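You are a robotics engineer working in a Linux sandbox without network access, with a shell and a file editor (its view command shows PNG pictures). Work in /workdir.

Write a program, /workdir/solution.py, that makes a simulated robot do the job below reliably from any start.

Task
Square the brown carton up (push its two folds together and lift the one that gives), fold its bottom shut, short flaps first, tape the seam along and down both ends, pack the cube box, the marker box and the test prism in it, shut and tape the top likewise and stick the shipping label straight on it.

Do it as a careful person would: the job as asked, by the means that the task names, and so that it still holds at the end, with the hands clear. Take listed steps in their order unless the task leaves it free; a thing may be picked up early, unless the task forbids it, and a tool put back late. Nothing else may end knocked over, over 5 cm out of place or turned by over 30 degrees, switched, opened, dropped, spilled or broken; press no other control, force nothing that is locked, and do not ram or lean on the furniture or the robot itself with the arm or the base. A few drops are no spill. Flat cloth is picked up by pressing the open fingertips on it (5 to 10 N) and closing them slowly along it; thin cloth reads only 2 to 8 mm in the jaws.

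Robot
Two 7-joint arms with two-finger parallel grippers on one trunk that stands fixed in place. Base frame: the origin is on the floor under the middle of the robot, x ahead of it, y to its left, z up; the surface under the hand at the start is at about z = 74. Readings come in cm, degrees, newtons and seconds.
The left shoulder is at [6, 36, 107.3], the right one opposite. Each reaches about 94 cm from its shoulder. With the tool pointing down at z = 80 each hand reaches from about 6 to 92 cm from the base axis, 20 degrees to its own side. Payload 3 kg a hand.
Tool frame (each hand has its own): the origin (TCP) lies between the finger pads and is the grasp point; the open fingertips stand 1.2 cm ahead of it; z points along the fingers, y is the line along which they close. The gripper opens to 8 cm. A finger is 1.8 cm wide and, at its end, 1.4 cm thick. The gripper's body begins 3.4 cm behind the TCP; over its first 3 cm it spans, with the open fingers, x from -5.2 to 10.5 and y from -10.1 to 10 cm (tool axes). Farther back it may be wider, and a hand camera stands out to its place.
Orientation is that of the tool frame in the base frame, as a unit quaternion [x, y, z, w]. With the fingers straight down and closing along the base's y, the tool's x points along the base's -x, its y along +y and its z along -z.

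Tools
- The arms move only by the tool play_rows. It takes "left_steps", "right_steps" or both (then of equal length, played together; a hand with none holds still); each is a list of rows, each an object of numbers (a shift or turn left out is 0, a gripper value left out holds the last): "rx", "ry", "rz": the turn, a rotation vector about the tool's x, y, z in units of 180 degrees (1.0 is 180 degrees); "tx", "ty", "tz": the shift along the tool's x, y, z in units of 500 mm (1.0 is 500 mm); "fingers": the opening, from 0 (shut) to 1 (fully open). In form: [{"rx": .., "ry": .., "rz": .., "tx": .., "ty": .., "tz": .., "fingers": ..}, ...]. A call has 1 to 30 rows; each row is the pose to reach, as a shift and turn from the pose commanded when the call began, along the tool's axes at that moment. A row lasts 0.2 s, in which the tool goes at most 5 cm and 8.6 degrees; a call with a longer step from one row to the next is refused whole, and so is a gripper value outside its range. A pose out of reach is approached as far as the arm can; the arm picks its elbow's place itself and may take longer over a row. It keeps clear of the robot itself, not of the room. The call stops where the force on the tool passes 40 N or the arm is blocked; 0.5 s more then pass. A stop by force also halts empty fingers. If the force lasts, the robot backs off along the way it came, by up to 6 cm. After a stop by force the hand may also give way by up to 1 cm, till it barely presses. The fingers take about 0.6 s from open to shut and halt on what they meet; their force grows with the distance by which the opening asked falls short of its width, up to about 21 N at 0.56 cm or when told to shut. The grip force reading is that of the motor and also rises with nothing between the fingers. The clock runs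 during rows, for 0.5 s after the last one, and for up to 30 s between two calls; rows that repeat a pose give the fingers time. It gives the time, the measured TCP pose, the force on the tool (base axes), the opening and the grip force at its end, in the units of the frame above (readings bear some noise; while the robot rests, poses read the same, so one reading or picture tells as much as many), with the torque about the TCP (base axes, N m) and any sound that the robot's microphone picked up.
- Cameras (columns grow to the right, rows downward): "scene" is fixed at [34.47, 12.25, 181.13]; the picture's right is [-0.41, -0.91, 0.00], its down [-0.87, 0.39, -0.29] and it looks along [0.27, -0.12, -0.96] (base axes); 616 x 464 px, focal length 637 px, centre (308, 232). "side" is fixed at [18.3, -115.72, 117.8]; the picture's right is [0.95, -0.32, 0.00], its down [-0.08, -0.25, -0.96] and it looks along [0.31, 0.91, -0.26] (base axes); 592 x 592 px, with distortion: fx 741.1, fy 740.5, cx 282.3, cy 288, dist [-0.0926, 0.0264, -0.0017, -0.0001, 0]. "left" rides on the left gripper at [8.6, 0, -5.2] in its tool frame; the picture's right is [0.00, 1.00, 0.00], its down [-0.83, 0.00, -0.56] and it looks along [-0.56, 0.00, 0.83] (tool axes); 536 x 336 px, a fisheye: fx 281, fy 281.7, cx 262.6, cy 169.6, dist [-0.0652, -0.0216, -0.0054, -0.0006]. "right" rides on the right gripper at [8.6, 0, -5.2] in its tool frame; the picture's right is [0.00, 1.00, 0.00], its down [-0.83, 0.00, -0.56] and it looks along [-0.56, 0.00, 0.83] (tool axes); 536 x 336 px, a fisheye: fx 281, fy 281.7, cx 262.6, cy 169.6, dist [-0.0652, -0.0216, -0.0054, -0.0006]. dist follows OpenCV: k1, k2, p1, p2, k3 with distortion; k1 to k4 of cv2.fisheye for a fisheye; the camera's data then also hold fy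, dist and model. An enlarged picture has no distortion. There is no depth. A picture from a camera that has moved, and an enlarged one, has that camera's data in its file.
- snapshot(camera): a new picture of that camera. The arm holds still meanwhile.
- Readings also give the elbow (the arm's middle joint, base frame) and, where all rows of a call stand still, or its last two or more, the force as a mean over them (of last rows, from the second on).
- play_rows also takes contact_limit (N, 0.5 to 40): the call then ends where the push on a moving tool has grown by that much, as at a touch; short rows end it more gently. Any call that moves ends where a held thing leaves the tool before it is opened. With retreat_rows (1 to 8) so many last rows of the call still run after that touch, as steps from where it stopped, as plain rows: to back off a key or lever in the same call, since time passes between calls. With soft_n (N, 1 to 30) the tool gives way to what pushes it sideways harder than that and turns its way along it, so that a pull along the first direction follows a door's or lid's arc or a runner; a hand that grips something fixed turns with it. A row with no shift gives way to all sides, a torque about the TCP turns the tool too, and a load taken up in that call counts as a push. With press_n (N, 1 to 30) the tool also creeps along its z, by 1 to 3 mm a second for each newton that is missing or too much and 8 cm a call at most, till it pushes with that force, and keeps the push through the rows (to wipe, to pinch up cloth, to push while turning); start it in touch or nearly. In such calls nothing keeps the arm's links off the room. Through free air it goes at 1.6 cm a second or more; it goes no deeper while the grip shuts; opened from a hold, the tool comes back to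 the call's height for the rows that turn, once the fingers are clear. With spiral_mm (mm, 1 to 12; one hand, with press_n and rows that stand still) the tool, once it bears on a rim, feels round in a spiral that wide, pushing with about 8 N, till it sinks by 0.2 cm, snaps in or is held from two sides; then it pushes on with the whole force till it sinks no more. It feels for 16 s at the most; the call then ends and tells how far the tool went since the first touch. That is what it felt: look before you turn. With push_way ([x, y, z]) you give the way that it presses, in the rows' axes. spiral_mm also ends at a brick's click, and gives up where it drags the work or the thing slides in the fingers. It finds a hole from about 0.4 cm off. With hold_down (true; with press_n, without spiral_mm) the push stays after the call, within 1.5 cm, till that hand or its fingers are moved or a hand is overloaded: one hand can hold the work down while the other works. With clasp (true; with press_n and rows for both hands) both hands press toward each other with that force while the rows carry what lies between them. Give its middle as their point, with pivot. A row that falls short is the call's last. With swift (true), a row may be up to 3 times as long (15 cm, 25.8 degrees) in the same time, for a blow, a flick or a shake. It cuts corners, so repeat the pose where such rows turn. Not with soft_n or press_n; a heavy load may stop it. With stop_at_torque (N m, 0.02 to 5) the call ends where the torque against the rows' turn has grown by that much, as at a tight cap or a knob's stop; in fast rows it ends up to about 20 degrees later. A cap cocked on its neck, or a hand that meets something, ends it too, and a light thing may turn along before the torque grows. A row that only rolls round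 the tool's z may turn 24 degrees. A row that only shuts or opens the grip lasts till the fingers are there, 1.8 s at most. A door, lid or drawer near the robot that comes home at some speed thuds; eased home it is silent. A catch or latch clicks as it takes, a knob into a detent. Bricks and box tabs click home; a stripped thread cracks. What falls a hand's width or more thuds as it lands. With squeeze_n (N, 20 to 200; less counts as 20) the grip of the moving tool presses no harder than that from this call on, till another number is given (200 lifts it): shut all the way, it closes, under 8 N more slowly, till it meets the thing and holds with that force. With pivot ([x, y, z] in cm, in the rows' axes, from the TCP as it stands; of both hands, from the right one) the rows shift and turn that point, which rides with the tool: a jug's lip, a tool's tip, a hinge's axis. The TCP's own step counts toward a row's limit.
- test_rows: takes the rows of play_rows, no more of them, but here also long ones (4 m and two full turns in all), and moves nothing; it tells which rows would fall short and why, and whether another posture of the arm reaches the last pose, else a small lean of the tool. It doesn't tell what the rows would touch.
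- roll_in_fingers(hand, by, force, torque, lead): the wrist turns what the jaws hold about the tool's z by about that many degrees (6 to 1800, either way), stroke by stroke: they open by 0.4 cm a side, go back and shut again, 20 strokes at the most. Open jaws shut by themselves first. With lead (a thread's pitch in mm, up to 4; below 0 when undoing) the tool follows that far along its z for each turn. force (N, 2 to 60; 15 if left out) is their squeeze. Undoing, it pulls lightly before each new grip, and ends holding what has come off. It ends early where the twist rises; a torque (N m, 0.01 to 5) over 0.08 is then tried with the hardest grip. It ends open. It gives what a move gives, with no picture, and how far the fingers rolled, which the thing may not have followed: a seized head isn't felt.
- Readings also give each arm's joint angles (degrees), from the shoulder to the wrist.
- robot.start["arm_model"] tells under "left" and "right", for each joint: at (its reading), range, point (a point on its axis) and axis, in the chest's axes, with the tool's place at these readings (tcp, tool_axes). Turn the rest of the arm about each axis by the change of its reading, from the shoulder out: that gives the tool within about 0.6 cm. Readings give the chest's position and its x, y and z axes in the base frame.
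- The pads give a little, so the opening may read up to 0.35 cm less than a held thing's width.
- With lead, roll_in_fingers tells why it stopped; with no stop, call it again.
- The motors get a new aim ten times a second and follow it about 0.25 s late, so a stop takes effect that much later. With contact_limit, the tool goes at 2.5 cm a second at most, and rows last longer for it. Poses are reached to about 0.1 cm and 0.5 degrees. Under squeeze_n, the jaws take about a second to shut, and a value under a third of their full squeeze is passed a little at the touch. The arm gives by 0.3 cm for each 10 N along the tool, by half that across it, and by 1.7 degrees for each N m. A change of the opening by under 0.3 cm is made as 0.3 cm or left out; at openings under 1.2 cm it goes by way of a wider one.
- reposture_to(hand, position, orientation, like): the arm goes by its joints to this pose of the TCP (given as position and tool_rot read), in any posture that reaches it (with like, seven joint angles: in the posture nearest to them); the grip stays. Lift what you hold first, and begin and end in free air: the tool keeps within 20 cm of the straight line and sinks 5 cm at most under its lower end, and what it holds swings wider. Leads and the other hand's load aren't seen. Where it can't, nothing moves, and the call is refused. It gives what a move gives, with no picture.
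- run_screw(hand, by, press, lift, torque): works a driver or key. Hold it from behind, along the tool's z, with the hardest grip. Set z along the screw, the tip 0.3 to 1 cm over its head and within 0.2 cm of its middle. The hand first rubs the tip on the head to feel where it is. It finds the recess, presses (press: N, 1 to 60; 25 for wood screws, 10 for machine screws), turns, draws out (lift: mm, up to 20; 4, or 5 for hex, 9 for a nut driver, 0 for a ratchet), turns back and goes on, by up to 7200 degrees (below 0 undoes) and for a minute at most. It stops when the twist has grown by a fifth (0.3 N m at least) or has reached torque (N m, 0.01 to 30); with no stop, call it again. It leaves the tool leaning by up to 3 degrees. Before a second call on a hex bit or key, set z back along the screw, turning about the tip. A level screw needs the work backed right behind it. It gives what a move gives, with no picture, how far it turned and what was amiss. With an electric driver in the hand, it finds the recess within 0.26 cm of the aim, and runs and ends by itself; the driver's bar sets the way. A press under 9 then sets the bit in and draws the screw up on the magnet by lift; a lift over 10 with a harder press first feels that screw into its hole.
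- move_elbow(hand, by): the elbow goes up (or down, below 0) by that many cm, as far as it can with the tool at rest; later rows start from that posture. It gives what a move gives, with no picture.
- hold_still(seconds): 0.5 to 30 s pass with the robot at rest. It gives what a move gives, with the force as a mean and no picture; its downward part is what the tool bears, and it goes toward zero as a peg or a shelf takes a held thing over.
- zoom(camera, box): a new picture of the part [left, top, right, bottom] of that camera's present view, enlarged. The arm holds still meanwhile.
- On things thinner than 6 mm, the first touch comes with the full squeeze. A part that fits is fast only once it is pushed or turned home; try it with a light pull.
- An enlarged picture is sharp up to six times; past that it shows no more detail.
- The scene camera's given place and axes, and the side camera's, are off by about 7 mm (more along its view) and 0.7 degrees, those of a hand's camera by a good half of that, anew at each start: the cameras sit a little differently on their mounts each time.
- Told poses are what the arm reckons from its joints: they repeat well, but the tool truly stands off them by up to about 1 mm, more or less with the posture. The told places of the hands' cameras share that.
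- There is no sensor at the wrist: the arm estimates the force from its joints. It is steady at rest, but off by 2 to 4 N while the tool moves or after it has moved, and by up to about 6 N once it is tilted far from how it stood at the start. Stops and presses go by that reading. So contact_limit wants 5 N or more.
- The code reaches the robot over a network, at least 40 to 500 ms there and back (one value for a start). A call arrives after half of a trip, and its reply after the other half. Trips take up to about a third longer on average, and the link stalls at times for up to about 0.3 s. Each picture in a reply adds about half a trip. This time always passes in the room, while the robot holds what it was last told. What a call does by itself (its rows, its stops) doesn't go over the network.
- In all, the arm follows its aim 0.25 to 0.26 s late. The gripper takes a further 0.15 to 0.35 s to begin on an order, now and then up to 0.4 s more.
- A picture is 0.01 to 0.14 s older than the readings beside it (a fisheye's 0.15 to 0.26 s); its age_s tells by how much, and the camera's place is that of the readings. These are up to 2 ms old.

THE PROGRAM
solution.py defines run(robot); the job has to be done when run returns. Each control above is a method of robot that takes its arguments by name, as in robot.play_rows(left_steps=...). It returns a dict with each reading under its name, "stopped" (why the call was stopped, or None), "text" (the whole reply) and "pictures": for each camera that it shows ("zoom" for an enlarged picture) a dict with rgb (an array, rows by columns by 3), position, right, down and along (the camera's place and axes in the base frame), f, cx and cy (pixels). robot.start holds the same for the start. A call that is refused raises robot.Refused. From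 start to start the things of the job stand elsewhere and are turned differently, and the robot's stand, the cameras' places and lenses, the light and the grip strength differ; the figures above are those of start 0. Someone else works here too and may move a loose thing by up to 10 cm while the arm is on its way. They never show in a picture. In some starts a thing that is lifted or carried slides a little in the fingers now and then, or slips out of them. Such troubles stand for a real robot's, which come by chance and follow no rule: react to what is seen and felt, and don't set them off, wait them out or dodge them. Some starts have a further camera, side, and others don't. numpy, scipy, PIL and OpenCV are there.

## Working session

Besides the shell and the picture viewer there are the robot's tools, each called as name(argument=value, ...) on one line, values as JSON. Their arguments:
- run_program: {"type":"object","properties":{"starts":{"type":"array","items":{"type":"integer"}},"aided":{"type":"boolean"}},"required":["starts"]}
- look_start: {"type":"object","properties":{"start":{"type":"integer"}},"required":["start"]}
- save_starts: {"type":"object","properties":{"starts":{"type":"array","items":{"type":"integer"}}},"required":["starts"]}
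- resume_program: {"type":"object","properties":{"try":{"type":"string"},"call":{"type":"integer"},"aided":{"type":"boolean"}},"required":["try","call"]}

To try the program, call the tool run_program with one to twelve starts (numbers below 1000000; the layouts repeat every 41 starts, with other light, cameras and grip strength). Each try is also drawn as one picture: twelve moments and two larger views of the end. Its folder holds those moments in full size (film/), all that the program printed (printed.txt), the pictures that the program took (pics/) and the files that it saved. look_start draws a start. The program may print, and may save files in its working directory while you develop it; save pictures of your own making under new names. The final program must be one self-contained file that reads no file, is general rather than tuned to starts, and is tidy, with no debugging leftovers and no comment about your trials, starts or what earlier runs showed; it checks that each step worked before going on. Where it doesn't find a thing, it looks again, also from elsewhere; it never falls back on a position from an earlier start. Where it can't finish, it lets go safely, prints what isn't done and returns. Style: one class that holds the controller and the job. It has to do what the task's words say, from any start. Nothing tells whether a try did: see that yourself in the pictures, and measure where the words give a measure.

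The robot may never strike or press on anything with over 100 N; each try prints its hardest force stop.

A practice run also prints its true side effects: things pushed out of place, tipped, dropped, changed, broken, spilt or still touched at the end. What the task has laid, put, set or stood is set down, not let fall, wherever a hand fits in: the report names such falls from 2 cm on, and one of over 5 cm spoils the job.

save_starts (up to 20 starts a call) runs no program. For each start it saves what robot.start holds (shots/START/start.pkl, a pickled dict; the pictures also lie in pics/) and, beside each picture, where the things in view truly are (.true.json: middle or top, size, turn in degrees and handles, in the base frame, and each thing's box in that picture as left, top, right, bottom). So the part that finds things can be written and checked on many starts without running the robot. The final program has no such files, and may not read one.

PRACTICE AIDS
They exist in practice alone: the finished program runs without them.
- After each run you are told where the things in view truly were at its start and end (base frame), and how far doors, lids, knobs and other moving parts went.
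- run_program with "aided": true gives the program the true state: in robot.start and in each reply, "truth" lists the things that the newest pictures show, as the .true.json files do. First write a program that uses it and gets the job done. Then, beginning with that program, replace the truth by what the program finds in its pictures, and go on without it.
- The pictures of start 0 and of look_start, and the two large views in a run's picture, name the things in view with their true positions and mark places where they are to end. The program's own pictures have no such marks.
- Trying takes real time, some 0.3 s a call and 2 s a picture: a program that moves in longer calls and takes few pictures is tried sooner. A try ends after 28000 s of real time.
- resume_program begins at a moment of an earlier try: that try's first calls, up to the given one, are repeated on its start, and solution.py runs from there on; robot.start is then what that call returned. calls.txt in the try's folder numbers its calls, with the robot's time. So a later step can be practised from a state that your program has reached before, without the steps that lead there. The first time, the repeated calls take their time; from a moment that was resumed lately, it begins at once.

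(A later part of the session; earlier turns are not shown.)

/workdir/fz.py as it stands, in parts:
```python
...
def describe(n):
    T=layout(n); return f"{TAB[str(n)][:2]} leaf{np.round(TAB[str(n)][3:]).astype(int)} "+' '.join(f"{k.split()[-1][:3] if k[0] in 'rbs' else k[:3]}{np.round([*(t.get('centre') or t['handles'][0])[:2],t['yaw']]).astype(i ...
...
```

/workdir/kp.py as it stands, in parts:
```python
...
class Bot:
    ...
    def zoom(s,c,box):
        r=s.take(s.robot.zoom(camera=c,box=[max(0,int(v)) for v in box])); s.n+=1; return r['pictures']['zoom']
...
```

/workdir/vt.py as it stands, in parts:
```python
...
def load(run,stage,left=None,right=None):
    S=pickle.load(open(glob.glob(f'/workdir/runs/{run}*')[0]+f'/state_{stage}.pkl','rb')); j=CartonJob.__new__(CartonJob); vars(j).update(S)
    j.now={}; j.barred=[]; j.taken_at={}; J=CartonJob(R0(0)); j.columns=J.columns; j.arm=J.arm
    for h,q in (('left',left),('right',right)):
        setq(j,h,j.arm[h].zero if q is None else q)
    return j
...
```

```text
truly, at the start (base frame, cm): cube box middle [54.9, 3.5, 75.5], turned -4.0 degrees; brown carton inside top [70.0, -5.4, 82.3], turned -142.0 degrees; marker box middle [59.5, 18.1, 75.7], turned -72.0 degrees; test prism middle [56.5, 30.8, 75.8], turned -108.0 degrees; shipping label middle [81.2, 19.7, 81.5], turned -116.0 degrees; brown carton back wall middle [60.2, -18.7, 75.1], turned to 178.0 degrees (shut 90.0, open 0.0); brown carton back top flap middle [65.8, -25.9, 75.1], turned to 0.0 degrees (shut 90.0, open 0.0); brown carton right wall middle [57.8, -20.6, 74.5], turned to 2.0 degrees (shut 90.0, open 0.0); brown carton right top flap middle [63.2, -27.5, 74.5], turned to -0.0 degrees (shut 90.0, open 0.0); brown carton back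 bottom flap middle [54.6, -11.5, 75.1], turned to 0.0 degrees (shut 90.0, open 0.0); brown carton right bottom flap middle [52.4, -13.7, 74.5], turned to -0.0 degrees (shut 90.0, open 0.0); brown carton front top flap middle [78.4, -16.1, 74.2], turned to 0.0 degrees (shut 90.0, open 0.0); brown carton left wall middle [75.2, -7.0, 74.8], turned to 2.0 degrees (shut 90.0, open 0.0); brown carton left top flap middle [80.5, -13.9, 74.8], turned to 0.0 degrees (shut 90.0, open 0.0); brown carton front bottom flap middle [67.2, -1.7, 74.2], turned to 0.0 degrees (shut 90.0, open 0.0); red tape gun middle [69.5, -46.9, 76.9], turned -21.0 degrees
truly, at the end (base frame, cm): brown carton middle [58.3, -19.1, 79.2], turned -80.0 degrees; cube box middle [50.5, -13.4, 76.2], turned 178.0 degrees; brown carton inside top [50.3, -20.5, 74.8], turned -80.0 degrees; marker box middle [49.6, -21.0, 76.2], turned 0.0 degrees; test prism middle [49.2, -21.3, 79.8], turned -88.0 degrees; shipping label middle [54.1, -20.2, 84.5], turned -170.0 degrees; brown carton right top flap middle [51.5, -27.8, 83.9], turned to 90.0 degrees (shut 90.0, open 0.0); brown carton back top flap middle [46.3, -21.8, 84.3], turned to 89.9 degrees (shut 90.0, open 0.0); brown carton left top flap middle [49.2, -13.8, 83.9], turned to 89.9 degrees (shut 90.0, open 0.0); brown carton right wall middle [52.3, -31.8, 79.2], turned to 88.1 degrees (shut 90.0, open 0.0); brown carton front top flap middle [54.3, -19.8, 84.3], turned to 90.2 degrees (shut 90.0, open 0.0); brown carton left wall middle [48.3, -9.8, 79.2], turned to 88.1 degrees (shut 90.0, open 0.0); brown carton back wall middle [42.3, -22.5, 79.3], turned to 91.9 degrees (shut 90.0, open 0.0); brown carton right bottom flap middle [51.4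, -27.8, 74.6], turned to 89.7 degrees (shut 90.0, open 0.0); brown carton back bottom flap middle [46.3, -21.8, 74.2], turned to 89.9 degrees (shut 90.0, open 0.0)
truly, parts that move: brown carton back wall turns from 90 (shut) to 0 (open) degrees: 178 at the start, 45 to 178 on the way, 91.9 at the end; brown carton back top flap turns from 90 (shut) to 0 (open) degrees: 0 at the start, -89.4 to 90.3 on the way, 89.9 at the end; brown carton right wall turns from 90 (shut) to 0 (open) degrees: 2 at the start, 2 to 135 on the way, 88.1 at the end; brown carton right top flap turns from 90 (shut) to 0 (open) degrees: -0 at the start, -6.8 to 149.7 on the way, 90 at the end; brown carton back bottom flap turns from 90 (shut) to 0 (open) degrees: 0 at the start, -95.9 to 90.3 on the way, 89.9 at the end; brown carton right bottom flap turns from 90 (shut) to 0 (open) degrees: -0 at the start, -0.1 to 150.3 on the way, 89.7 at the end; brown carton front top flap turns from 90 (shut) to 0 (open) degrees: 0 at the start, -92.5 to 90.3 on the way, 90.2 at the end; brown carton left wall turns from 90 (shut) to 0 (open) degrees: 2 at the start, 2 to 135 on the way, 88.1 at the end
The carton is packed, taped and labelled.

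start 117: the program ran to its end; ended at 1368 s after 503 calls; force stops 0; side effects: none; picture: runs/084_start117/film.png
truly, at the start (base frame, cm): brown carton middle [64.0, 2.5, 74.2], turned -94.0 degrees; cube box middle [83.7, 14.6, 75.5], turned -19.0 degrees; brown carton inside top [59.5, 2.8, 82.3], turned -94.0 degrees; marker box middle [52.1, 42.8, 75.7], turned -92.0 degrees; test prism middle [68.0, 36.4, 75.8], turned -136.0 degrees; shipping label middle [82.9, 31.0, 81.5], turned -83.0 degrees; brown carton back bottom flap middle [53.8, -12.8, 75.1], turned to 0.0 degrees (shut 90.0, open 0.0); brown carton right bottom flap middle [54.0, -15.9, 74.5], turned to -0.0 degrees (shut 90.0, open 0.0); brown carton front bottom flap middle [54.9, 3.1, 74.2], turned to 0.0 degrees (shut 90.0, open 0.0); brown carton left bottom flap middle [55.4, 6.1, 74.8], turned to 0.0 degrees (shut 90.0, open 0.0); brown carton back wall middle [62.9, -13.4, 75.1], turned to 178.0 degrees (shut 90.0, open 0.0); brown carton right wall middle [62.7, -16.5, 74.5], turned to 2.0 degrees (shut 90.0, open 0.0); brown carton left wall middle [64.2, 5.5, 74.8], turned to 2.0 degrees (shut 90.0, open 0.0); label feeder middle [85.5, 31.3, 77.7], turned -83.0 degrees; brown carton back top flap middle [72.0, -14.0, 75.1], turned to 0.0 degrees (shut 90.0, open 0.0); brown carton right top flap middle [71.4, -17.0, 74.5], turned to -0.0 degrees (shut 90.0, open 0.0)
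truly, at the end (base frame, cm): brown carton middle [60.8, -10.4, 79.3], turned -72.0 degrees; cube box middle [50.3, -5.6, 76.2], turned -162.0 degrees; brown carton inside top [53.1, -13.0, 74.8], turned -72.0 degrees; marker box middle [52.5, -13.3, 76.3], turned -172.0 degrees; test prism middle [53.2, -12.5, 79.7], turned -82.0 degrees; shipping label middle [56.8, -11.7, 84.5], turned -162.0 degrees; brown carton right top flap middle [55.3, -20.1, 83.9], turned to 89.9 degrees (shut 90.0, open 0.0); brown carton back top flap middle [49.3, -14.8, 84.3], turned to 89.9 degrees (shut 90.0, open 0.0); brown carton left top flap middle [51.0, -6.5, 83.9], turned to 89.9 degrees (shut 90.0, open 0.0); brown carton left wall middle [49.6, -2.7, 79.2], turned to 88.1 degrees (shut 90.0, open 0.0); brown carton right wall middle [56.7, -23.9, 79.2], turned to 88.1 degrees (shut 90.0, open 0.0); brown carton back wall middle [45.5, -16.1, 79.2], turned to 91.9 degrees (shut 90.0, open 0.0); brown carton front top flap middle [57.0, -11.7, 84.3], turned to 90.2 degrees (shut 90.0, open 0.0); brown carton right bottom flap middle [55.3, -20.1, 74.6], turned to 89.7 degrees (shut 90.0, open 0.0)
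truly, parts that move: brown carton back bottom flap turns from 90 (shut) to 0 (open) degrees: 0 at the start, -95.5 to 90.3 on the way, 90 at the end; brown carton right bottom flap turns from 90 (shut) to 0 (open) degrees: -0 at the start, -0 to 151.7 on the way, 89.7 at the end; brown carton front bottom flap turns from 90 (shut) to 0 (open) degrees: 0 at the start, -89.8 to 90.3 on the way, 90 at the end; brown carton left bottom flap turns from 90 (shut) to 0 (open) degrees: 0 at the start, 0 to 149.8 on the way, 89.7 at the end; brown carton back wall turns from 90 (shut) to 0 (open) degrees: 178 at the start, 45 to 178 on the way, 91.9 at the end; brown carton right wall turns from 90 (shut) to 0 (open) degrees: 2 at the start, 2 to 135 on the way, 88.1 at the end; brown carton left wall turns from 90 (shut) to 0 (open) degrees: 2 at the start, 2 to 135 on the way, 88.1 at the end; brown carton back top flap turns from 90 (shut) to 0 (open) degrees: 0 at the start, -89.4 to 90.3 on the way, 89.9 at the end
The carton is packed, taped and labelled.

start 93: the program ran to its end; ended at 1418 s after 515 calls; force stops 0; side effects: none; picture: runs/084_start93/film.png
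truly, at the start (base frame, cm): brown carton middle [61.9, -13.4, 74.2], turned -105.0 degrees; cube box middle [45.0, 8.6, 75.5], turned 99.0 degrees; brown carton inside top [57.6, -12.2, 82.3], turned -105.0 degrees; marker box middle [64.4, 14.4, 75.7], turned -58.0 degrees; test prism middle [53.6, 24.8, 75.8], turned 143.0 degrees; shipping label middle [63.1, 27.4, 81.5], turned -89.0 degrees; label feeder middle [65.7, 27.4, 77.7], turned -89.0 degrees; brown carton back bottom flap middle [49.0, -26.5, 75.1], turned to 0.0 degrees (shut 90.0, open 0.0); brown carton right bottom flap middle [48.6, -29.5, 74.5], turned to -0.0 degrees (shut 90.0, open 0.0); brown carton back wall middle [57.8, -28.8, 75.1], turned to 178.0 degrees (shut 90.0, open 0.0); brown carton front bottom flap middle [53.1, -11.0, 74.2], turned to 0.0 degrees (shut 90.0, open 0.0); brown carton right wall middle [57.0, -31.7, 74.5], turned to 2.0 degrees (shut 90.0, open 0.0); brown carton left bottom flap middle [54.2, -8.2, 74.8], turned to 0.0 degrees (shut 90.0, open 0.0); brown carton left wall middle [62.7, -10.5, 74.8], turned to 2.0 degrees (shut 90.0, open 0.0); brown carton back top flap middle [66.6, -31.2, 75.1], turned to 0.0 degrees (shut 90.0, open 0.0); brown carton right top flap middle [65.4, -34.0, 74.5], turned to -0.0 degrees (shut 90.0, open 0.0)
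truly, at the end (base frame, cm): brown carton middle [58.2, -13.1, 79.3], turned -73.0 degrees; cube box middle [47.6, -7.9, 76.2], turned 19.0 degrees; brown carton inside top [50.4, -15.5, 74.8], turned -73.0 degrees; marker box middle [49.8, -15.7, 76.4], turned 5.0 degrees; test prism middle [50.4, -14.6, 79.8], turned -86.0 degrees; shipping label middle [54.2, -14.3, 84.5], turned -164.0 degrees; brown carton right top flap middle [52.4, -22.6, 83.9], turned to 89.9 degrees (shut 90.0, open 0.0); brown carton back top flap middle [46.6, -17.1, 84.3], turned to 89.8 degrees (shut 90.0, open 0.0); brown carton left top flap middle [48.5, -8.9, 83.9], turned to 89.9 degrees (shut 90.0, open 0.0); brown carton left wall middle [47.2, -5.0, 79.2], turned to 88.2 degrees (shut 90.0, open 0.0); brown carton right wall middle [53.7, -26.4, 79.2], turned to 88.2 degrees (shut 90.0, open 0.0); brown carton back wall middle [42.7, -18.3, 79.2], turned to 91.8 degrees (shut 90.0, open 0.0); brown carton front top flap middle [54.3, -14.3, 84.3], turned to 90.2 degrees (shut 90.0, open 0.0); brown carton right bottom flap middle [52.4, -22.6, 74.5], turned to 89.7 degrees (shut 90.0, open 0.0)
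truly, parts that move: brown carton back bottom flap turns from 90 (shut) to 0 (open) degrees: 0 at the start, -94.4 to 90.3 on the way, 90 at the end; brown carton right bottom flap turns from 90 (shut) to 0 (open) degrees: -0 at the start, -0.1 to 150.1 on the way, 89.7 at the end; brown carton back wall turns from 90 (shut) to 0 (open) degrees: 178 at the start, 45 to 178 on the way, 91.8 at the end; brown carton front bottom flap turns from 90 (shut) to 0 (open) degrees: 0 at the start, -90.2 to 90.3 on the way, 90 at the end; brown carton right wall turns from 90 (shut) to 0 (open) degrees: 2 at the start, 2 to 135 on the way, 88.2 at the end; brown carton left bottom flap turns from 90 (shut) to 0 (open) degrees: 0 at the start, 0 to 149.7 on the way, 89.7 at the end; brown carton left wall turns from 90 (shut) to 0 (open) degrees: 2 at the start, 2 to 135 on the way, 88.2 at the end; brown carton back top flap turns from 90 (shut) to 0 (open) degrees: 0 at the start, -88.5 to 90.3 on the way, 89.8 at the end
The carton is packed, taped and labelled.

start 95: the program ran to its end; ended at 1234 s after 501 calls; force stops 0; side effects: none; picture: runs/084_start95/film.png
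truly, at the start (base frame, cm): brown carton middle [65.9, -8.1, 74.2], turned -89.0 degrees; cube box middle [52.3, 23.2, 75.5], turned -45.0 degrees; brown carton inside top [61.4, -8.2, 82.3], turned -89.0 degrees; marker box middle [55.7, 9.8, 75.7], turned 175.0 degrees; test prism middle [65.2, 29.1, 75.8], turned -102.0 degrees; shipping label middle [76.5, 28.0, 81.5], turned -100.0 degrees; brown carton back bottom flap middle [57.1, -24.3, 75.1], turned to 0.0 degrees (shut 90.0, open 0.0); brown carton back wall middle [66.2, -24.1, 75.1], turned to 178.0 degrees (shut 90.0, open 0.0); brown carton front bottom flap middle [56.8, -8.3, 74.2], turned to 0.0 degrees (shut 90.0, open 0.0); brown carton right bottom flap middle [57.5, -27.3, 74.5], turned to -0.0 degrees (shut 90.0, open 0.0); brown carton left bottom flap middle [57.1, -5.3, 74.8], turned to 0.0 degrees (shut 90.0, open 0.0); brown carton right wall middle [66.3, -27.1, 74.5], turned to 2.0 degrees (shut 90.0, open 0.0); brown carton left wall middle [65.8, -5.1, 74.8], turned to 2.0 degrees (shut 90.0, open 0.0); brown carton back top flap middle [75.3, -23.9, 75.1], turned to 0.0 degrees (shut 90.0, open 0.0); brown carton front top flap middle [75.0, -7.9, 74.2], turned to 0.0 degrees (shut 90.0, open 0.0); brown carton right top flap middle [75.0, -26.9, 74.5], turned to -0.0 degrees (shut 90.0, open 0.0)
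truly, at the end (base frame, cm): brown carton middle [62.7, -12.1, 79.3], turned -74.0 degrees; cube box middle [53.2, -7.2, 76.2], turned 7.0 degrees; brown carton inside top [54.9, -14.4, 74.8], turned -74.0 degrees; marker box middle [54.2, -14.6, 76.4], turned -8.0 degrees; test prism middle [54.5, -15.1, 79.9], turned 95.0 degrees; shipping label middle [58.6, -13.4, 84.5], turned -164.0 degrees; brown carton right top flap middle [56.8, -21.5, 83.9], turned to 89.9 degrees (shut 90.0, open 0.0); brown carton back top flap middle [51.0, -16.0, 84.3], turned to 89.9 degrees (shut 90.0, open 0.0); brown carton left top flap middle [53.0, -7.7, 83.9], turned to 89.9 degrees (shut 90.0, open 0.0); brown carton right wall middle [58.0, -25.4, 79.2], turned to 88.2 degrees (shut 90.0, open 0.0); brown carton back wall middle [47.1, -17.1, 79.2], turned to 91.8 degrees (shut 90.0, open 0.0); brown carton left wall middle [51.8, -3.9, 79.2], turned to 88.2 degrees (shut 90.0, open 0.0); brown carton front top flap middle [58.8, -13.2, 84.3], turned to 90.2 degrees (shut 90.0, open 0.0); brown carton right bottom flap middle [56.8, -21.5, 74.5], turned to 89.7 degrees (shut 90.0, open 0.0)
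truly, parts that move: brown carton back bottom flap turns from 90 (shut) to 0 (open) degrees: 0 at the start, -95 to 90.3 on the way, 90 at the end; brown carton back wall turns from 90 (shut) to 0 (open) degrees: 178 at the start, 45 to 178 on the way, 91.8 at the end; brown carton front bottom flap turns from 90 (shut) to 0 (open) degrees: 0 at the start, -90.1 to 90.3 on the way, 90 at the end; brown carton right bottom flap turns from 90 (shut) to 0 (open) degrees: -0 at the start, -0 to 151.3 on the way, 89.7 at the end; brown carton left bottom flap turns from 90 (shut) to 0 (open) degrees: 0 at the start, 0 to 150.8 on the way, 89.7 at the end; brown carton right wall turns from 90 (shut) to 0 (open) degrees: 2 at the start, 2 to 135 on the way, 88.2 at the end; brown carton left wall turns from 90 (shut) to 0 (open) degrees: 2 at the start, 2 to 135 on the way, 88.2 at the end; brown carton back top flap turns from 90 (shut) to 0 (open) degrees: 0 at the start, -89 to 90.3 on the way, 89.9 at the end
The carton is packed, taped and labelled.

start 106: the program ran to its end; ended at 1286 s after 528 calls; force stops 0; side effects: none; picture: runs/084_start106/film.png
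truly, at the start (base frame, cm): brown carton middle [52.5, -7.0, 74.2], turned -90.0 degrees; cube box middle [43.5, 21.8, 75.5], turned 173.0 degrees; brown carton inside top [48.0, -7.0, 82.3], turned -90.0 degrees; marker box middle [55.8, 13.9, 75.7], turned 56.0 degrees; test prism middle [48.6, 34.3, 75.8], turned 129.0 degrees; shipping label middle [68.0, 20.0, 81.5], turned -90.0 degrees; brown carton back wall middle [52.5, -23.0, 75.1], turned to 178.0 degrees (shut 90.0, open 0.0); brown carton back bottom flap middle [43.4, -23.0, 75.1], turned to 0.0 degrees (shut 90.0, open 0.0); brown carton right wall middle [52.5, -26.0, 74.5], turned to 2.0 degrees (shut 90.0, open 0.0); brown carton right bottom flap middle [43.8, -26.0, 74.5], turned to -0.0 degrees (shut 90.0, open 0.0); brown carton left wall middle [52.5, -4.0, 74.8], turned to 2.0 degrees (shut 90.0, open 0.0); brown carton front bottom flap middle [43.4, -7.0, 74.2], turned to 0.0 degrees (shut 90.0, open 0.0); brown carton back top flap middle [61.6, -23.0, 75.1], turned to 0.0 degrees (shut 90.0, open 0.0); brown carton left bottom flap middle [43.8, -4.0, 74.8], turned to 0.0 degrees (shut 90.0, open 0.0); brown carton right top flap middle [61.2, -26.0, 74.5], turned to -0.0 degrees (shut 90.0, open 0.0); brown carton front top flap middle [61.6, -7.0, 74.2], turned to 0.0 degrees (shut 90.0, open 0.0)
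truly, at the end (base frame, cm): brown carton middle [59.8, -12.7, 79.3], turned -73.0 degrees; cube box middle [49.6, -7.5, 76.2], turned -161.0 degrees; brown carton inside top [52.0, -15.2, 74.8], turned -73.0 degrees; marker box middle [51.3, -15.7, 76.2], turned -174.0 degrees; test prism middle [51.1, -16.3, 79.8], turned 98.0 degrees; shipping label middle [55.9, -14.0, 84.5], turned -163.0 degrees; brown carton right top flap middle [54.0, -22.2, 83.9], turned to 89.9 degrees (shut 90.0, open 0.0); brown carton back top flap middle [48.2, -16.8, 84.3], turned to 89.9 degrees (shut 90.0, open 0.0); brown carton left top flap middle [50.0, -8.6, 83.9], turned to 89.9 degrees (shut 90.0, open 0.0); brown carton left wall middle [48.7, -4.7, 79.2], turned to 88.2 degrees (shut 90.0, open 0.0); brown carton back wall middle [44.3, -18.1, 79.2], turned to 91.8 degrees (shut 90.0, open 0.0); brown carton right wall middle [55.3, -26.1, 79.2], turned to 88.2 degrees (shut 90.0, open 0.0); brown carton front top flap middle [55.9, -13.9, 84.3], turned to 90.2 degrees (shut 90.0, open 0.0); red tape gun middle [55.0, -48.1, 76.9], turned 6.0 degrees
truly, parts that move: brown carton back wall turns from 90 (shut) to 0 (open) degrees: 178 at the start, 45 to 178 on the way, 91.8 at the end; brown carton back bottom flap turns from 90 (shut) to 0 (open) degrees: 0 at the start, -95.3 to 90.3 on the way, 90 at the end; brown carton right wall turns from 90 (shut) to 0 (open) degrees: 2 at the start, 2 to 135 on the way, 88.2 at the end; brown carton right bottom flap turns from 90 (shut) to 0 (open) degrees: -0 at the start, -0 to 149.9 on the way, 89.7 at the end; brown carton left wall turns from 90 (shut) to 0 (open) degrees: 2 at the start, 2 to 135 on the way, 88.2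 at the end; brown carton front bottom flap turns from 90 (shut) to 0 (open) degrees: 0 at the start, -89.6 to 90.3 on the way, 90 at the end; brown carton back top flap turns from 90 (shut) to 0 (open) degrees: 0 at the start, -89 to 90.3 on the way, 89.9 at the end; brown carton left bottom flap turns from 90 (shut) to 0 (open) degrees: 0 at the start, 0 to 151.2 on the way, 89.7 at the end
The carton is packed, taped and labelled.

start 121: the program ran to its end; ended at 1255 s after 498 calls; force stops 0; side effects: none; picture: runs/084_start121/film.png
truly, at the start (base frame, cm): brown carton middle [50.6, -6.7, 74.2], turned -37.0 degrees; cube box middle [59.2, 30.7, 75.5], turned -15.0 degrees; brown carton inside top [48.0, -10.3, 82.3], turned -37.0 degrees; marker box middle [41.6, 15.0, 75.7], turned 25.0 degrees; test prism middle [42.1, 33.9, 75.8], turned -173.0 degrees; shipping label middle [62.5, 14.1, 81.5], turned -65.0 degrees; brown carton back wall middle [63.4, -16.4, 75.1], turned to 178.0 degrees (shut 90.0, open 0.0); brown carton back bottom flap middle [57.9, -23.7, 75.1], turned to 0.0 degrees (shut 90.0, open 0.0); brown carton right bottom flap middle [60.5, -25.2, 74.5], turned to -0.0 degrees (shut 90.0, open 0.0); brown carton back top flap middle [68.9, -9.1, 75.1], turned to 0.0 degrees (shut 90.0, open 0.0); brown carton front bottom flap middle [45.1, -14.0, 74.2], turned to 0.0 degrees (shut 90.0, open 0.0); brown carton left wall middle [48.2, -4.9, 74.8], turned to 2.0 degrees (shut 90.0, open 0.0); brown carton left bottom flap middle [43.0, -11.9, 74.8], turned to 0.0 degrees (shut 90.0, open 0.0); brown carton front top flap middle [56.2, 0.6, 74.2], turned to 0.0 degrees (shut 90.0, open 0.0); brown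 carton left top flap middle [53.5, 2.1, 74.8], turned to 0.0 degrees (shut 90.0, open 0.0); label feeder middle [64.8, 15.2, 77.7], turned -65.0 degrees
truly, at the end (base frame, cm): brown carton middle [58.7, -13.3, 79.2], turned -73.0 degrees; cube box middle [48.3, -8.2, 76.2], turned -161.0 degrees; brown carton inside top [50.9, -15.8, 74.8], turned -73.0 degrees; marker box middle [50.6, -16.2, 76.2], turned 7.0 degrees; test prism middle [50.2, -16.2, 79.7], turned 97.0 degrees; shipping label middle [54.7, -14.4, 84.5], turned -163.0 degrees; brown carton right top flap middle [52.9, -22.8, 83.9], turned to 89.9 degrees (shut 90.0, open 0.0); brown carton back top flap middle [47.1, -17.5, 84.3], turned to 89.9 degrees (shut 90.0, open 0.0); brown carton left top flap middle [48.9, -9.2, 83.9], turned to 89.9 degrees (shut 90.0, open 0.0); brown carton left wall middle [47.6, -5.3, 79.2], turned to 88.1 degrees (shut 90.0, open 0.0); brown carton right wall middle [54.2, -26.7, 79.2], turned to 88.1 degrees (shut 90.0, open 0.0); brown carton back wall middle [43.2, -18.7, 79.2], turned to 91.9 degrees (shut 90.0, open 0.0); brown carton front top flap middle [54.8, -14.5, 84.3], turned to 90.2 degrees (shut 90.0, open 0.0); red tape gun middle [55.0, -46.6, 76.9], turned 10.0 degrees; brown carton right bottom flap middle [52.9, -22.8, 74.5], turned to 89.7 degrees (shut 90.0, open 0.0)
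truly, parts that move: brown carton back wall turns from 90 (shut) to 0 (open) degrees: 178 at the start, 45 to 178 on the way, 91.9 at the end; brown carton back bottom flap turns from 90 (shut) to 0 (open) degrees: 0 at the start, -93.2 to 90.3 on the way, 90 at the end; brown carton right bottom flap turns from 90 (shut) to 0 (open) degrees: -0 at the start, -0.1 to 150.6 on the way, 89.7 at the end; brown carton back top flap turns from 90 (shut) to 0 (open) degrees: 0 at the start, -88.8 to 90.3 on the way, 89.9 at the end; brown carton front bottom flap turns from 90 (shut) to 0 (open) degrees: 0 at the start, -90.3 to 90.3 on the way, 90 at the end; brown carton left wall turns from 90 (shut) to 0 (open) degrees: 2 at the start, 2 to 135 on the way, 88.1 at the end; brown carton left bottom flap turns from 90 (shut) to 0 (open) degrees: 0 at the start, 0 to 150.7 on the way, 89.7 at the end; brown carton front top flap turns from 90 (shut) to 0 (open) degrees: 0 at the start, -91.7 to 90.3 on the way, 90.2 at the end
The carton is packed, taped and labelled.
```

```bash
cd /workdir && cat > endpics.py <<'E'
import glob,cv2,numpy as np,sys
ims=[]
for d in sorted(glob.glob(f'runs/{sys.argv[1]}_start*')):
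    z=sorted(glob.glob(f'{d}/pics/*zoom.png'))[-2:]
    im=np.hstack([cv2.resize(cv2.imread(f),(320,200)) for f in z]); cv2.putText(im,d.split('start')[1],(5,20),0,.7,(0,255,255),2); ims.append(im)
if len(ims)%2: ims.append(ims[0]*0)
cv2.imwrite('v/a.png',np.vstack([np.hstack(ims[i:i+2]) for i in range(0,len(ims),2)]))
E
python endpics.py 084; wc -l v/fz?.txt; grep -h FAIL v/fz?.txt | sed 's/legs.*cpu [0-9]* //' | cut -c1-420
```

```text
   77 v/fz0.txt
   76 v/fz1.txt
  153 total
1032 xe 49.4 st [61.4 -7. ] square:open_walls cost 10001 | square:FAIL the arms have no posture for the next move in square_up>attempt>open_walls>prepare
1033 xe 48.4 st [60.4 -9. ] pack:FAIL the cube box could not be packed in pack>pack_item>pack_item | label:take_label left ball23 test prism -1
1040 xe 48.4 st [ 60.4 -11. ] pack:DRAG mark [-2.  4.] 30 | pack:FAIL the test prism could not be packed in pack>pack_item>pack_item
1045 xe 48.8 st [ 60.8 -11. ] square:open_walls left ball24 feeder -0 | pack:FAIL the marker box could not be packed in pack>pack_item>pack_item
1069 xe 51.9 st [62.4 -7. ] room:drag_flat cost 63 | room:FAIL the arms have no posture for the next move in make_room>attempt>drag_flat>prepare
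1075 xe 47.5 st [59.5 -9. ] pack:FAIL the marker box could not be packed in pack>pack_item>pack_item
1128 xe 50.0 st [62. -9.] pack:DRAG cube [-4.  2.] 0 | pack:DRAG mark [2. 4.] 30 | pack:FAIL the test prism could not be packed in pack>pack_item>pack_item
1136 xe 51.5 st [62. -7.] pack:FAIL the test prism could not be packed in pack>pack_item>pack_item
1156 xe 48.5 st [ 60.5 -13. ] square:open_walls left ball24 feeder -0 | tape:grasp_gun cost 23 | pack:DRAG cube [-2.  4.] 0 | pack:FAIL the test prism could not be packed in pack>pack_item>pack_item
1161 xe 46.2 st [59.7 -9. ] pack:FAIL the cube box could not be packed in pack>pack_item>pack_item
```

View /workdir/v/a.png

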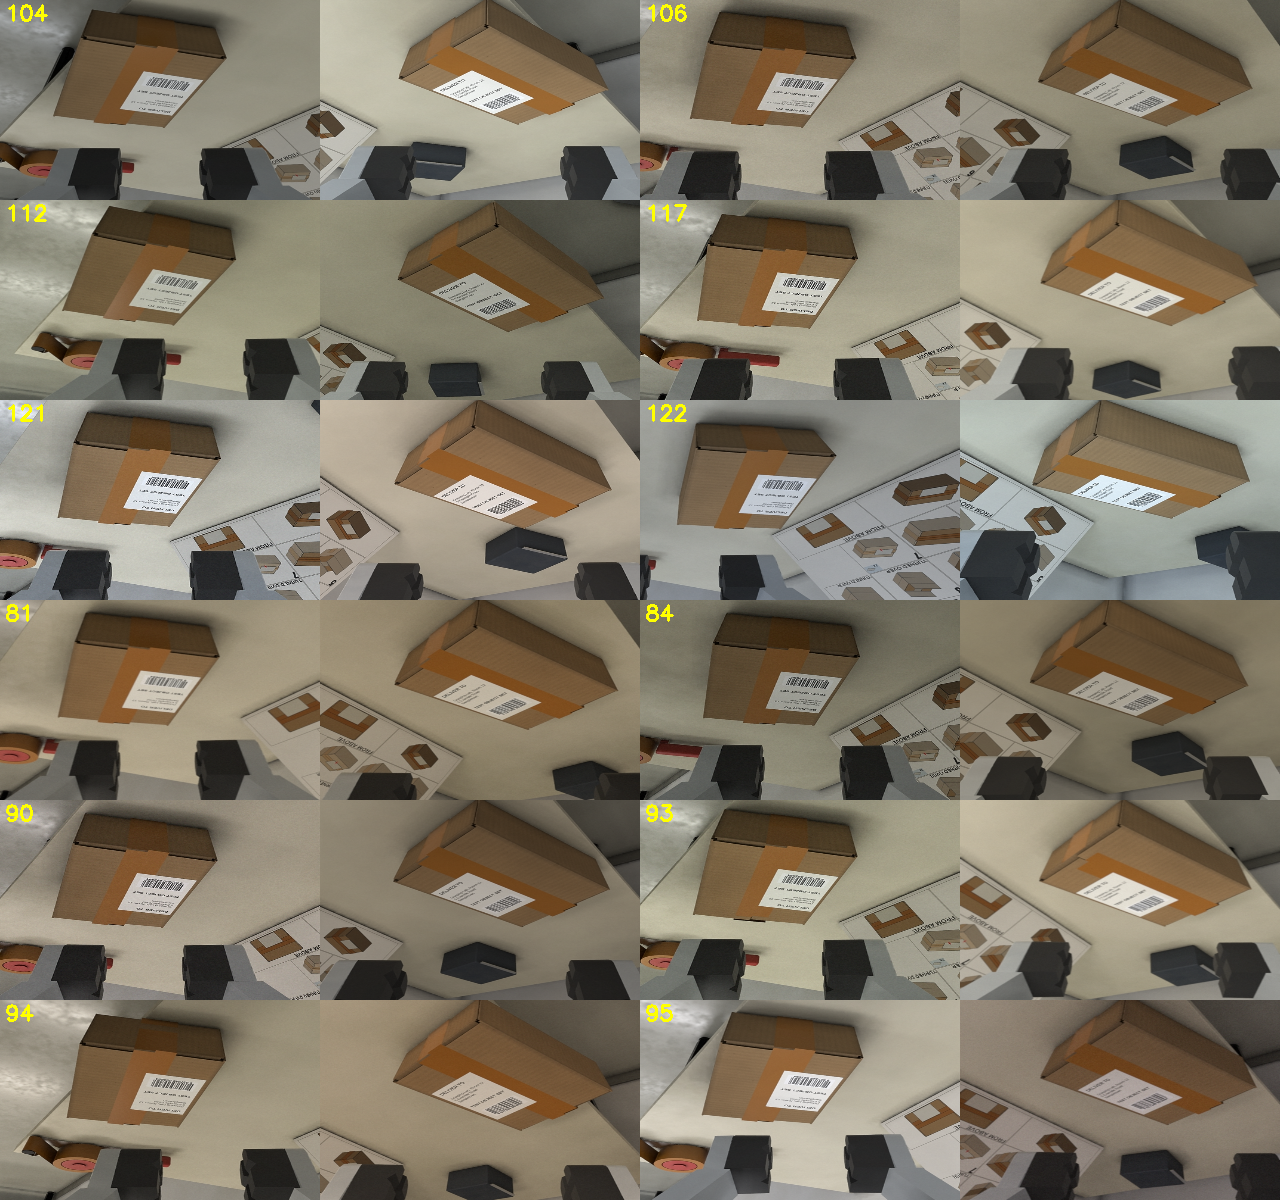

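View /workdir/runs/084_start122/film.png

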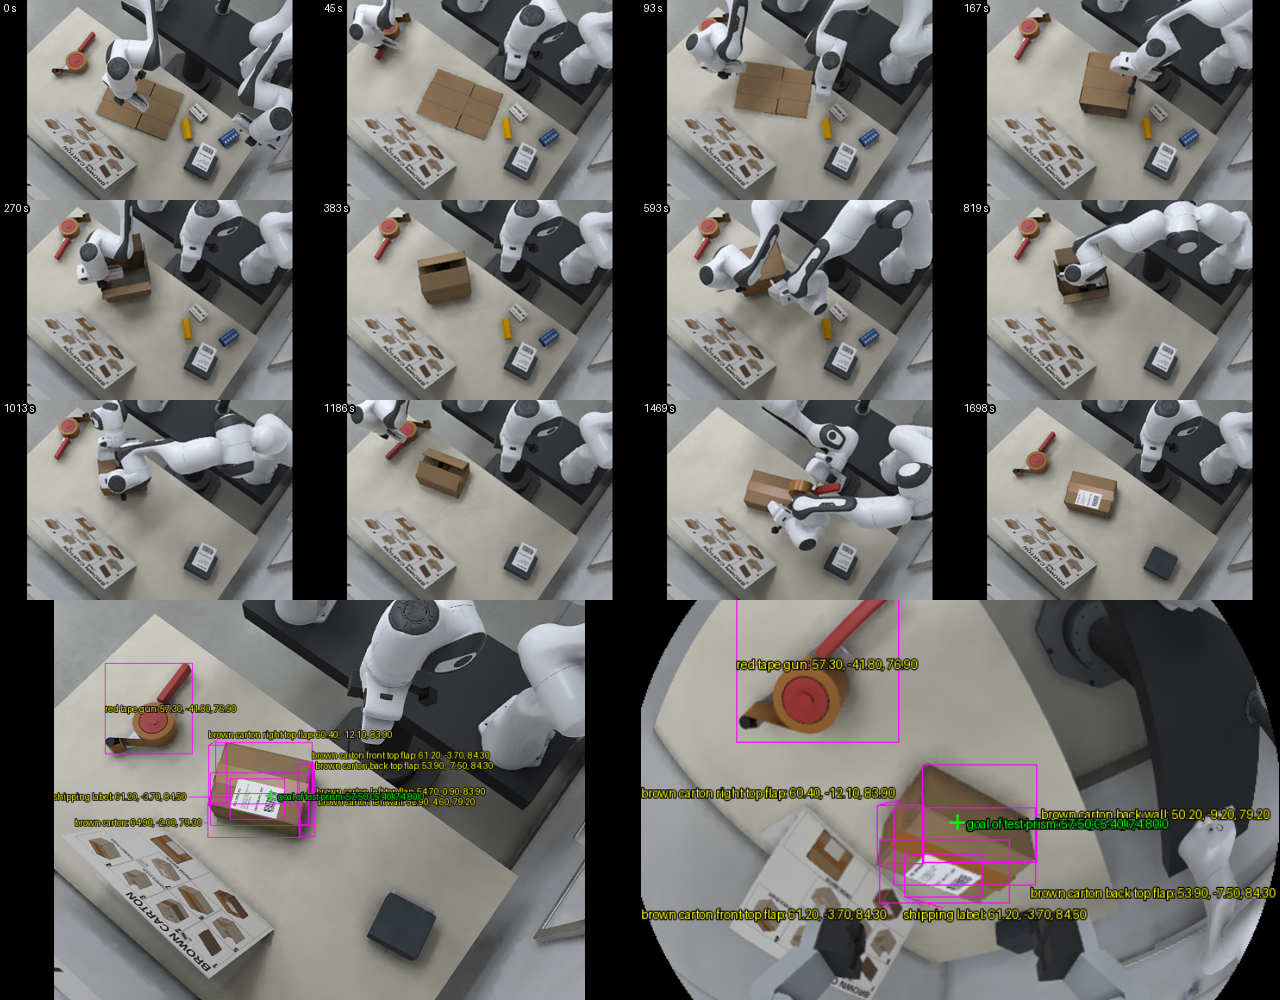

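```bash
cd /workdir && OMP_NUM_THREADS=1 python - <<'E'
from fz import *
for n in (1032,1069,1033,1040,1045,1075,1128,1136,1156,1161): print(n,describe(n))
import re,collections
C=collections.defaultdict(list)
for l in open('v/fz0.txt').readlines()+open('v/fz1.txt').readlines():
    m=re.match(r'(\d+) .*? cpu \d+ (.*)',l)
    for t in m[2].split(' | '):
        if t and 'DRAG' not in t and 'FAIL' not in t:
            k=re.sub(r'ball\d+ ','',t); v=k.split()[-1]; C[' '.join(k.split()[:-1])].append(f'{m[1]}:{v}')
for k,v in sorted(C.items()): print(k,len(v),' '.join(v[:9]))
E
```

```text
1032 [49.4, np.int64(52)] leaf[ 97 -20  -8] mar[ 84  16 -31] tes[  56   28 -218] cub[74 33 15] gun[ 63 -49 -26] car[ 71   2 -54] lab[ 85  36 -50]
1069 [51.9, np.int64(47)] leaf[ 96 -25   1] mar[63 35 40] tes[ 72  18 -88] cub[80 37 -3] gun[ 60 -50  16] car[61 -3 -1] lab[ 88  26 -60]
1033 [48.4, np.int64(47)] leaf[ 97 -14   1] mar[  74   34 -143] tes[ 60  25 -83] cub[ 80   2 -57] gun[ 67 -48 -13] car[ 66 -13 -74] lab[  74   18 -127]
1040 [48.4, np.int64(47)] leaf[ 94 -22  -3] mar[63  8 10] tes[ 85  11 -12] cub[ 56  24 -43] gun[ 58 -57  12] car[ 60  -9 -78] lab[  74   26 -118]
1045 [48.8, np.int64(47)] leaf[ 92 -11  -8] mar[63  9 -7] tes[ 55  16 -93] cub[ 67  30 119] gun[ 64 -54  -4] car[ 66 -12 -95] lab[  73   18 -120]
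1075 [47.5, np.int64(47)] leaf[ 90 -29   5] mar[ 68   8 -10] tes[  56   26 -210] cub[ 67  35 164] gun[ 67 -57 -14] car[ 58  -8 -15] lab[ 74  22 -60]
1128 [50.0, np.int64(47)] leaf[ 96 -15   0] mar[61 11 14] tes[  83    4 -190] cub[ 62  23 -45] gun[ 70 -57  14] car[ 63  -7 -69] lab[  73   31 -108]
1136 [51.5, np.int64(52)] leaf[ 97 -10   8] mar[ 72  38 114] tes[ 84   8 -30] cub[ 57  24 151] gun[ 66 -42  -1] car[ 61  -5 -91] lab[ 80  25 -66]
1156 [48.5, np.int64(47)] leaf[ 89 -10  -9] mar[ 53  36 -30] tes[85  4  6] cub[59  8 79] gun[ 57 -57 -20] car[ 63 -13 -82] lab[ 73  16 -81]
1161 [46.2, np.int64(47)] leaf[ 96 -22  -1] mar[ 62  16 -97] tes[72 14 13] cub[  79    2 -176] gun[ 60 -54 -27] car[ 72 -14 -97] lab[ 79  25 -86]
label:take_label left test prism 1 1033:-1
pack:drag_item left feeder 6 1041:-0 1051:-1 1051:-0 1065:-0 1073:-0 1152:-0
pack:grip left feeder 1 1053:-3
pack:grip left short 1 1127:11
pack:hover_over_item cost 2 1067:23 1144:24
pack:stow_item cost 1 1127:57
pack:stow_item left short 3 1127:17 1127:22 1127:41
pack:take_item left feeder 2 1053:-1 1053:-3
pack:withdraw left feeder 4 1053:-3 1063:-1 1134:-0 1152:-1
room:drag_flat cost 1 1069:63
square:open_walls cost 3 1032:10001 1113:55 1158:25
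square:open_walls left feeder 19 1010:-0 1011:-1 1013:-1 1023:-1 1038:-1 1045:-0 1057:-1 1058:-1 1063:-0
square:open_walls left test prism 2 1119:-0 1137:-1
tape2:grasp_gun cost 2 1017:23 1041:24
tape2:lay_gun_down right leaflet 1 1118:-1
tape2:take_gun right leaflet 1 1118:-1
tape:grasp_gun cost 29 1004:22 1011:22 1012:23 1015:22 1019:22 1021:22 1022:23 1027:23 1036:22
tape:lay_gun_down right leaflet 1 1118:-1
tape:play right short 7 1044:1 1054:1 1072:2 1072:26 1158:4 1163:1 1169:1
tape:take_gun right leaflet 1 1118:-1
turn:clasp cost 5 1044:22 1121:35 1152:22 1158:24 1163:27
```

```bash
cd /workdir && cat src/f_fold.py; for s in 122 104 112; do echo == $s; awk '{k=$4; if(k!=p){printf "%s%s ", (k=="snapshot"?"S":k=="zoom"?"Z":k=="move_elbow"?"E":k=="hold_still"?"h":k=="reposture_to"?"r":"p"), (k=="move_elbow"?"@"int($2):"")}; p=k}' runs/084_start$s/calls.txt | tr -d ' ' | fold -w 200; echo; done
```

```text
    # ------------------------------------------------------------ folding flaps

    def hinge(self):
        """The middle between the folds of the upper long flaps."""
        return self.carton.at + Z * hinge_height(self.lower)

    def work_on_flaps(self, action, wanted, flaps, trouble):
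        """Do an action till the pictures show these upper flaps near the angles wanted."""
        for _ in range(3):
            before = self.carton.flaps
            wanted = [wanted[i] if i in flaps else before[i] for i in range(4)]
            self.attempt(action)
            now = self.look_at_upright(self.lower, wanted, before).flaps
            if all(now[i] / wanted[i] > 1 - 14 / abs(wanted[i]) for i in flaps):
                return
        raise RuntimeError(trouble)

    def at_long_flaps(self, path, leans):
        """Bring a hand to each long flap, with the leans that suit the arms best; gives their paths."""
        choices = [{"left": path(2, left), "right": path(0, right)} for left, right in leans]
        return choices[self.prepare(*choices)]

    def splay(self):
        """Bend both long flaps outward, so that the hands can get at the short ones and into the carton."""
        carton, hinge = self.carton, self.hinge()

        def path(flap, leans):
            side = carton.v * (flap - 1)

            def pose(angle, reach=6.5, inset=0.0):
                lean = np.interp(angle, (10, 60), leans)
                axes = frame(leaning(side, lean), x=side)
                inset += (FLAP - reach) * sin(max(lean - angle, 0))
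                tip = hinge + side * (WIDTH / 2 + reach * sin(angle) - inset) + Z * reach * cos(angle)
                return tip - axes @ (0.9, 0, TIP), axes, 0

            start = pose(0, inset=1.3)
            return [shifted(start, -7 * start[1][:, 2]), start, *(pose(a) for a in np.linspace(0, 90, 13)),
                    *(pose(a, 6.5 + (90 - a) / 25) for a in np.linspace(80, 20, 6)), shifted(pose(20), 8 * Z)]

        paths = self.at_long_flaps(path, (((0, 0), (20, 0)), ((0, -15), (20, 0))))
        self.move(step=1.5, **stretch(paths, 0, 2))
        self.move(step=1, **stretch(paths, 2, 15))
        self.move(step=1.5, **stretch(paths, 15, None))
        self.note_carton(carton, upright_shape(90, self.lower, (-50, 0, -50, 0)))

    def spread_long_flaps(self):
        self.work_on_flaps(self.splay, (-47, 0, -47, 0), (0, 2), "the long flaps do not stay out of the way")

    def fold_short_flap(self, end):
        """Take the flap at that end (1 or -1) down by its edge; then pinch it to its wall, so that it stays level."""
        carton = self.carton
        inward, axes = -end * carton.u, frame(-Z, x=-carton.v)
        hinge = self.hinge() - CARD * Z - inward * LENGTH / 2 + carton.v * 2

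        def pose(angle, reach, offset, opening=0.0, press=0.15):
            way, face = inward * sin(angle) + Z * cos(angle), Z * sin(angle) - inward * cos(angle)
            touch = hinge + way * reach + face * CARD
            return touch + inward * (offset - opening / 2) + Z * (TIP - press), axes, opening

        def by_edge(angle):
            if angle > 90:
                return pose(angle, SHORT_FLAP - 2, 1.4)
            return pose(angle, SHORT_FLAP, -0.6, press=np.interp(angle, (25, 60), (0.35, 0.15)))

        def by_face(angle):
            if angle < 90:
                return pose(angle, 5.8, -1.4, 6.5)
            return pose(angle, 4.4, 0, np.interp(angle, (132, 150, 153), (6.5, 2.8, 2.4)))

        above = [shifted(by_edge(0), 7 * Z), shifted(by_edge(0), 1.5 * Z)]
        first = [by_edge(a) for a in (*range(0, 121, 6), *range(110, 50, -10))] + [shifted(by_edge(60), 1.5 * Z)]
        second = [by_face(a) for a in (*range(50, 131, 5), *range(132, 154, 3))]
        back = second[-9::-2] + [shifted(second[0], 10 * Z)]
        if carton.flaps[2 - end] < 45:
            self.prepare({"right": above + first + second + back})
            self.move(step=2, right=above)
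            self.move(step=0.4, right=first[:1])
            self.move(step=0.9, right=first[1:] + [shifted(first[-1], Z)])
        else:
            self.prepare({"right": back[::-1] + back})
        self.move(step=2, right=[shifted(second[0], 3 * Z)])
        self.move(step=0.9, right=second)
        self.wait(8)
        self.grip(right=6.5)
        self.move(step=1.5, right=back)

    def fold_short_flaps(self):
        for end in (1, -1):
            self.work_on_flaps(lambda: self.fold_short_flap(end), SHUT, [2 - end], "a short flap does not stay down")

    def sweep_long_flaps(self):
        """Sweep both long flaps in at once; slowly where they meet the corners of the short ones."""
        carton, hinge = self.carton, self.hinge()

        def path(flap, leans):
            side, splayed = carton.v * (flap - 1), min(carton.flaps[flap], -5)

            def pose(angle, off=0.0):
                lean = np.interp(angle, (-45, -10, 0, 20, 45), (leans[0], 0, 2.5, 0.65 * leans[1], leans[1]))
                axes = frame(leaning(side, lean), x=side)
                way, face = Z * cos(angle) - side * sin(angle), side * cos(angle) + Z * sin(angle)
                root = hinge + side * (WIDTH / 2 + off) + face * CARD - way * np.interp(angle, (-47, -20), (0, 0.15))
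                if angle <= 0:
                    return root + way * FLAP + axes @ (0.9, 0, 1.5 - TIP), axes, 0
                edge = 0.9 * np.clip(axes[:, 0] @ face * 8, -1, 1)
                return root + way * np.interp(angle, (20, 60), (6.5, 4.7)) + axes @ (edge, 0, -TIP), axes, 0

            angles = np.linspace(splayed, 0, 10).tolist() + [*range(5, 86, 5), 92]
            return [shifted(pose(splayed, 1.5), 8 * Z), pose(splayed, 1.5), *map(pose, angles),
                    *map(pose, (60, 45, 30)), shifted(pose(30), 8 * Z + 5 * side)]

        paths = self.at_long_flaps(path, (((0, 30), (0, 35)), ((0, 15), (0, 45)), ((-10, 5), (0, 50))))
        self.move(step=2, **stretch(paths, 0, 2))
        self.move(step=1, rest=0, **stretch(paths, 2, 15))
        self.move(step=0.13, rest=0, **stretch(paths, 15, 21))
        self.move(step=1, **stretch(paths, 21, -4))
        self.wait(10)
        self.move(step=1.5, **stretch(paths, -4, None))

    def fold_long_flaps(self):
        """Fold the long flaps in; if the short ones are in their way, fold those again first."""
        for least in (43, 43, 40, 36):
            before = self.carton.flaps
            self.attempt(self.sweep_long_flaps)
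            flaps = self.look_at_upright(self.lower, FOLDED, before, (-10, 85, -10, 85)).flaps
            if min(flaps[::2]) > least:
                return
            if -35 < max(flaps[::2]) < 15:
                self.spread_long_flaps()
                self.fold_short_flaps()
        raise RuntimeError("the long flaps do not fold in")

    def swivel(self, yaw):
        """Turn the standing carton on the spot, between the open fingers of both hands at its end walls."""
        carton, hinge = self.carton, self.hinge()

        def path(end):
            def pose(turned, off):
                out = end * turn(Z, turned)[:, 0]
                axes = frame(leaning(out, 22), x=out)
                return hinge - 2 * Z + out * (LENGTH / 2 + CARD + off) - axes @ (-0.9, 0, TIP), axes, 8

            return [shifted(pose(carton.yaw, 4), 9 * Z), pose(carton.yaw, 1.5),
                    *(pose(a, -0.15) for a in np.linspace(carton.yaw, yaw, 9)),
                    pose(yaw, 1.5), shifted(pose(yaw, 4), 9 * Z)]

        paths = {"left": path(-1), "right": path(1)}
        self.prepare(paths)
        self.move(step=2, **stretch(paths, 0, 2))
        self.move(step=0.6, **stretch(paths, 2, -1))
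        self.note_carton(place(*carton.at[:2], yaw), carton.shape)
        self.move(step=2, **stretch(paths, -1, None))
== 122
pSpSrhSrhSrprhSrhZrprhZrphprhSZrprhSZrprhZrprhZrphprhZrphprhZrphprhZrprhZrhSrprhZrpSrpSrprhZrprhZrprhZrhSprprhZrpSrhSprprhZrpSrhSprprhZrpSrphprhZrphprhZrphprhZrphprhZrprhZrhSrprhSrhSrpSrpSrpSrpSrprhSr
prhSrhZrhSrpE@1242pE@1267prhZrhSrprhZrhSrprhSrpE@1433prhZrpSrpSrpSrprprprhZrhZrhSrprhSr
== 104
pSpSrhSrhSrprhSrhZrprhZrphprhZrprhZrprhZrprhZrprhZrphprhZrphprhZrphprhZrprhZrhSrpE@463pE@480pE@544prhZrpSrpSrprhZrprhZrprhZrprhZrprhZrhSprprhZrpSrhSprprhZrpSrhSprprhZrpSrphprhZrphprhZrphprhZrphprhZrpr
hZrhSrprhSrhSrpSrpSrpSrpSrprhSrprhSrhZrpSrpSrprhZrhSrpE@1337pE@1401prhZrpSrpSrpSrprprprhZhZrhSrprhSr
== 112
pSpSrhSrhSrprhSrhZrprhZrphprhZrprhZrprhZrphprhZrphprhZrphprhZrprhZrhSrpE@412pE@437pE@501prhZrpSrpSrprhZrprhZrprhZrprhZrhSrprhSprprhZrpSrhSprprhZrpSrhSprprhZrpSrphprhZrphprhZrphprhZrphprhZrprhZrhSrprhS
rhSrpSrpSrpSrpSrprhSrhSrpSrpSrpSrpSrprhSrprhSrhZrprhZrhSrpE@1327pE@1344prhZrpSrpSrpSrprprprhZrhZrhSrprhSr
```

```bash
cd /workdir && awk '$2>1150 && $2<1340 {printf "%s:%d:%s ", $1,$2,substr($4,1,4)}' runs/084_start122/calls.txt; echo; ls runs/084_start122/pics | grep png | awk -F_ '$1>470 && $1<620' | tr '\n' ' '; python - <<'E'
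import json,glob
for f in sorted(glob.glob('/workdir/runs/084_start122/pics/5*.json'))[:1]: print(json.load(open(f)).keys())
E
```

```text
444:1152:play 445:1156:play 446:1163:play 447:1165:play 448:1171:play 449:1173:play 450:1175:play 451:1177:play 452:1179:play 453:1180:play 454:1182:repo 455:1183:hold 456:1184:snap 457:1185:repo 458:1188:play 459:1190:play 460:1195:play 461:1196:play 462:1198:play 463:1200:repo 464:1201:hold 465:1202:snap 466:1203:repo 467:1205:repo 468:1207:hold 469:1207:zoom 470:1207:zoom 471:1211:repo 472:1212:hold 473:1212:snap 474:1217:repo 475:1218:repo 476:1220:repo 477:1222:repo 478:1224:repo 479:1226:play 480:1228:play 481:1232:play 482:1234:play 483:1240:play 484:1242:move 485:1245:play 486:1250:play 487:1254:play 488:1259:play 489:1265:play 490:1267:move 491:1271:play 492:1272:play 493:1274:play 494:1279:play 495:1286:play 496:1287:play 497:1290:play 498:1292:play 499:1294:play 500:1296:play 501:1299:play 502:1303:play 503:1309:play 504:1313:play 505:1314:play 506:1318:repo 507:1321:repo 508:1323:repo 509:1324:hold 510:1325:zoom 511:1325:zoom 512:1327:repo 513:1328:hold 514:1328:snap 515:1329:snap 516:1335:repo 517:1338:repo 
473_right.png 479_left.png 480_right.png 483_right.png 487_right.png 490_right.png 493_right.png 510_right.png 520_right.png 524_zoom.png 525_zoom.png 528_right.png 567_zoom.png 568_zoom.png 571_left.png 572_right.png 585_zoom.png 586_zoom.png 589_right.png 598_right.png dict_keys(['position', 'right', 'down', 'along', 'f', 'cx', 'cy', 'fy', 'dist', 'model', 'age_s'])
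```

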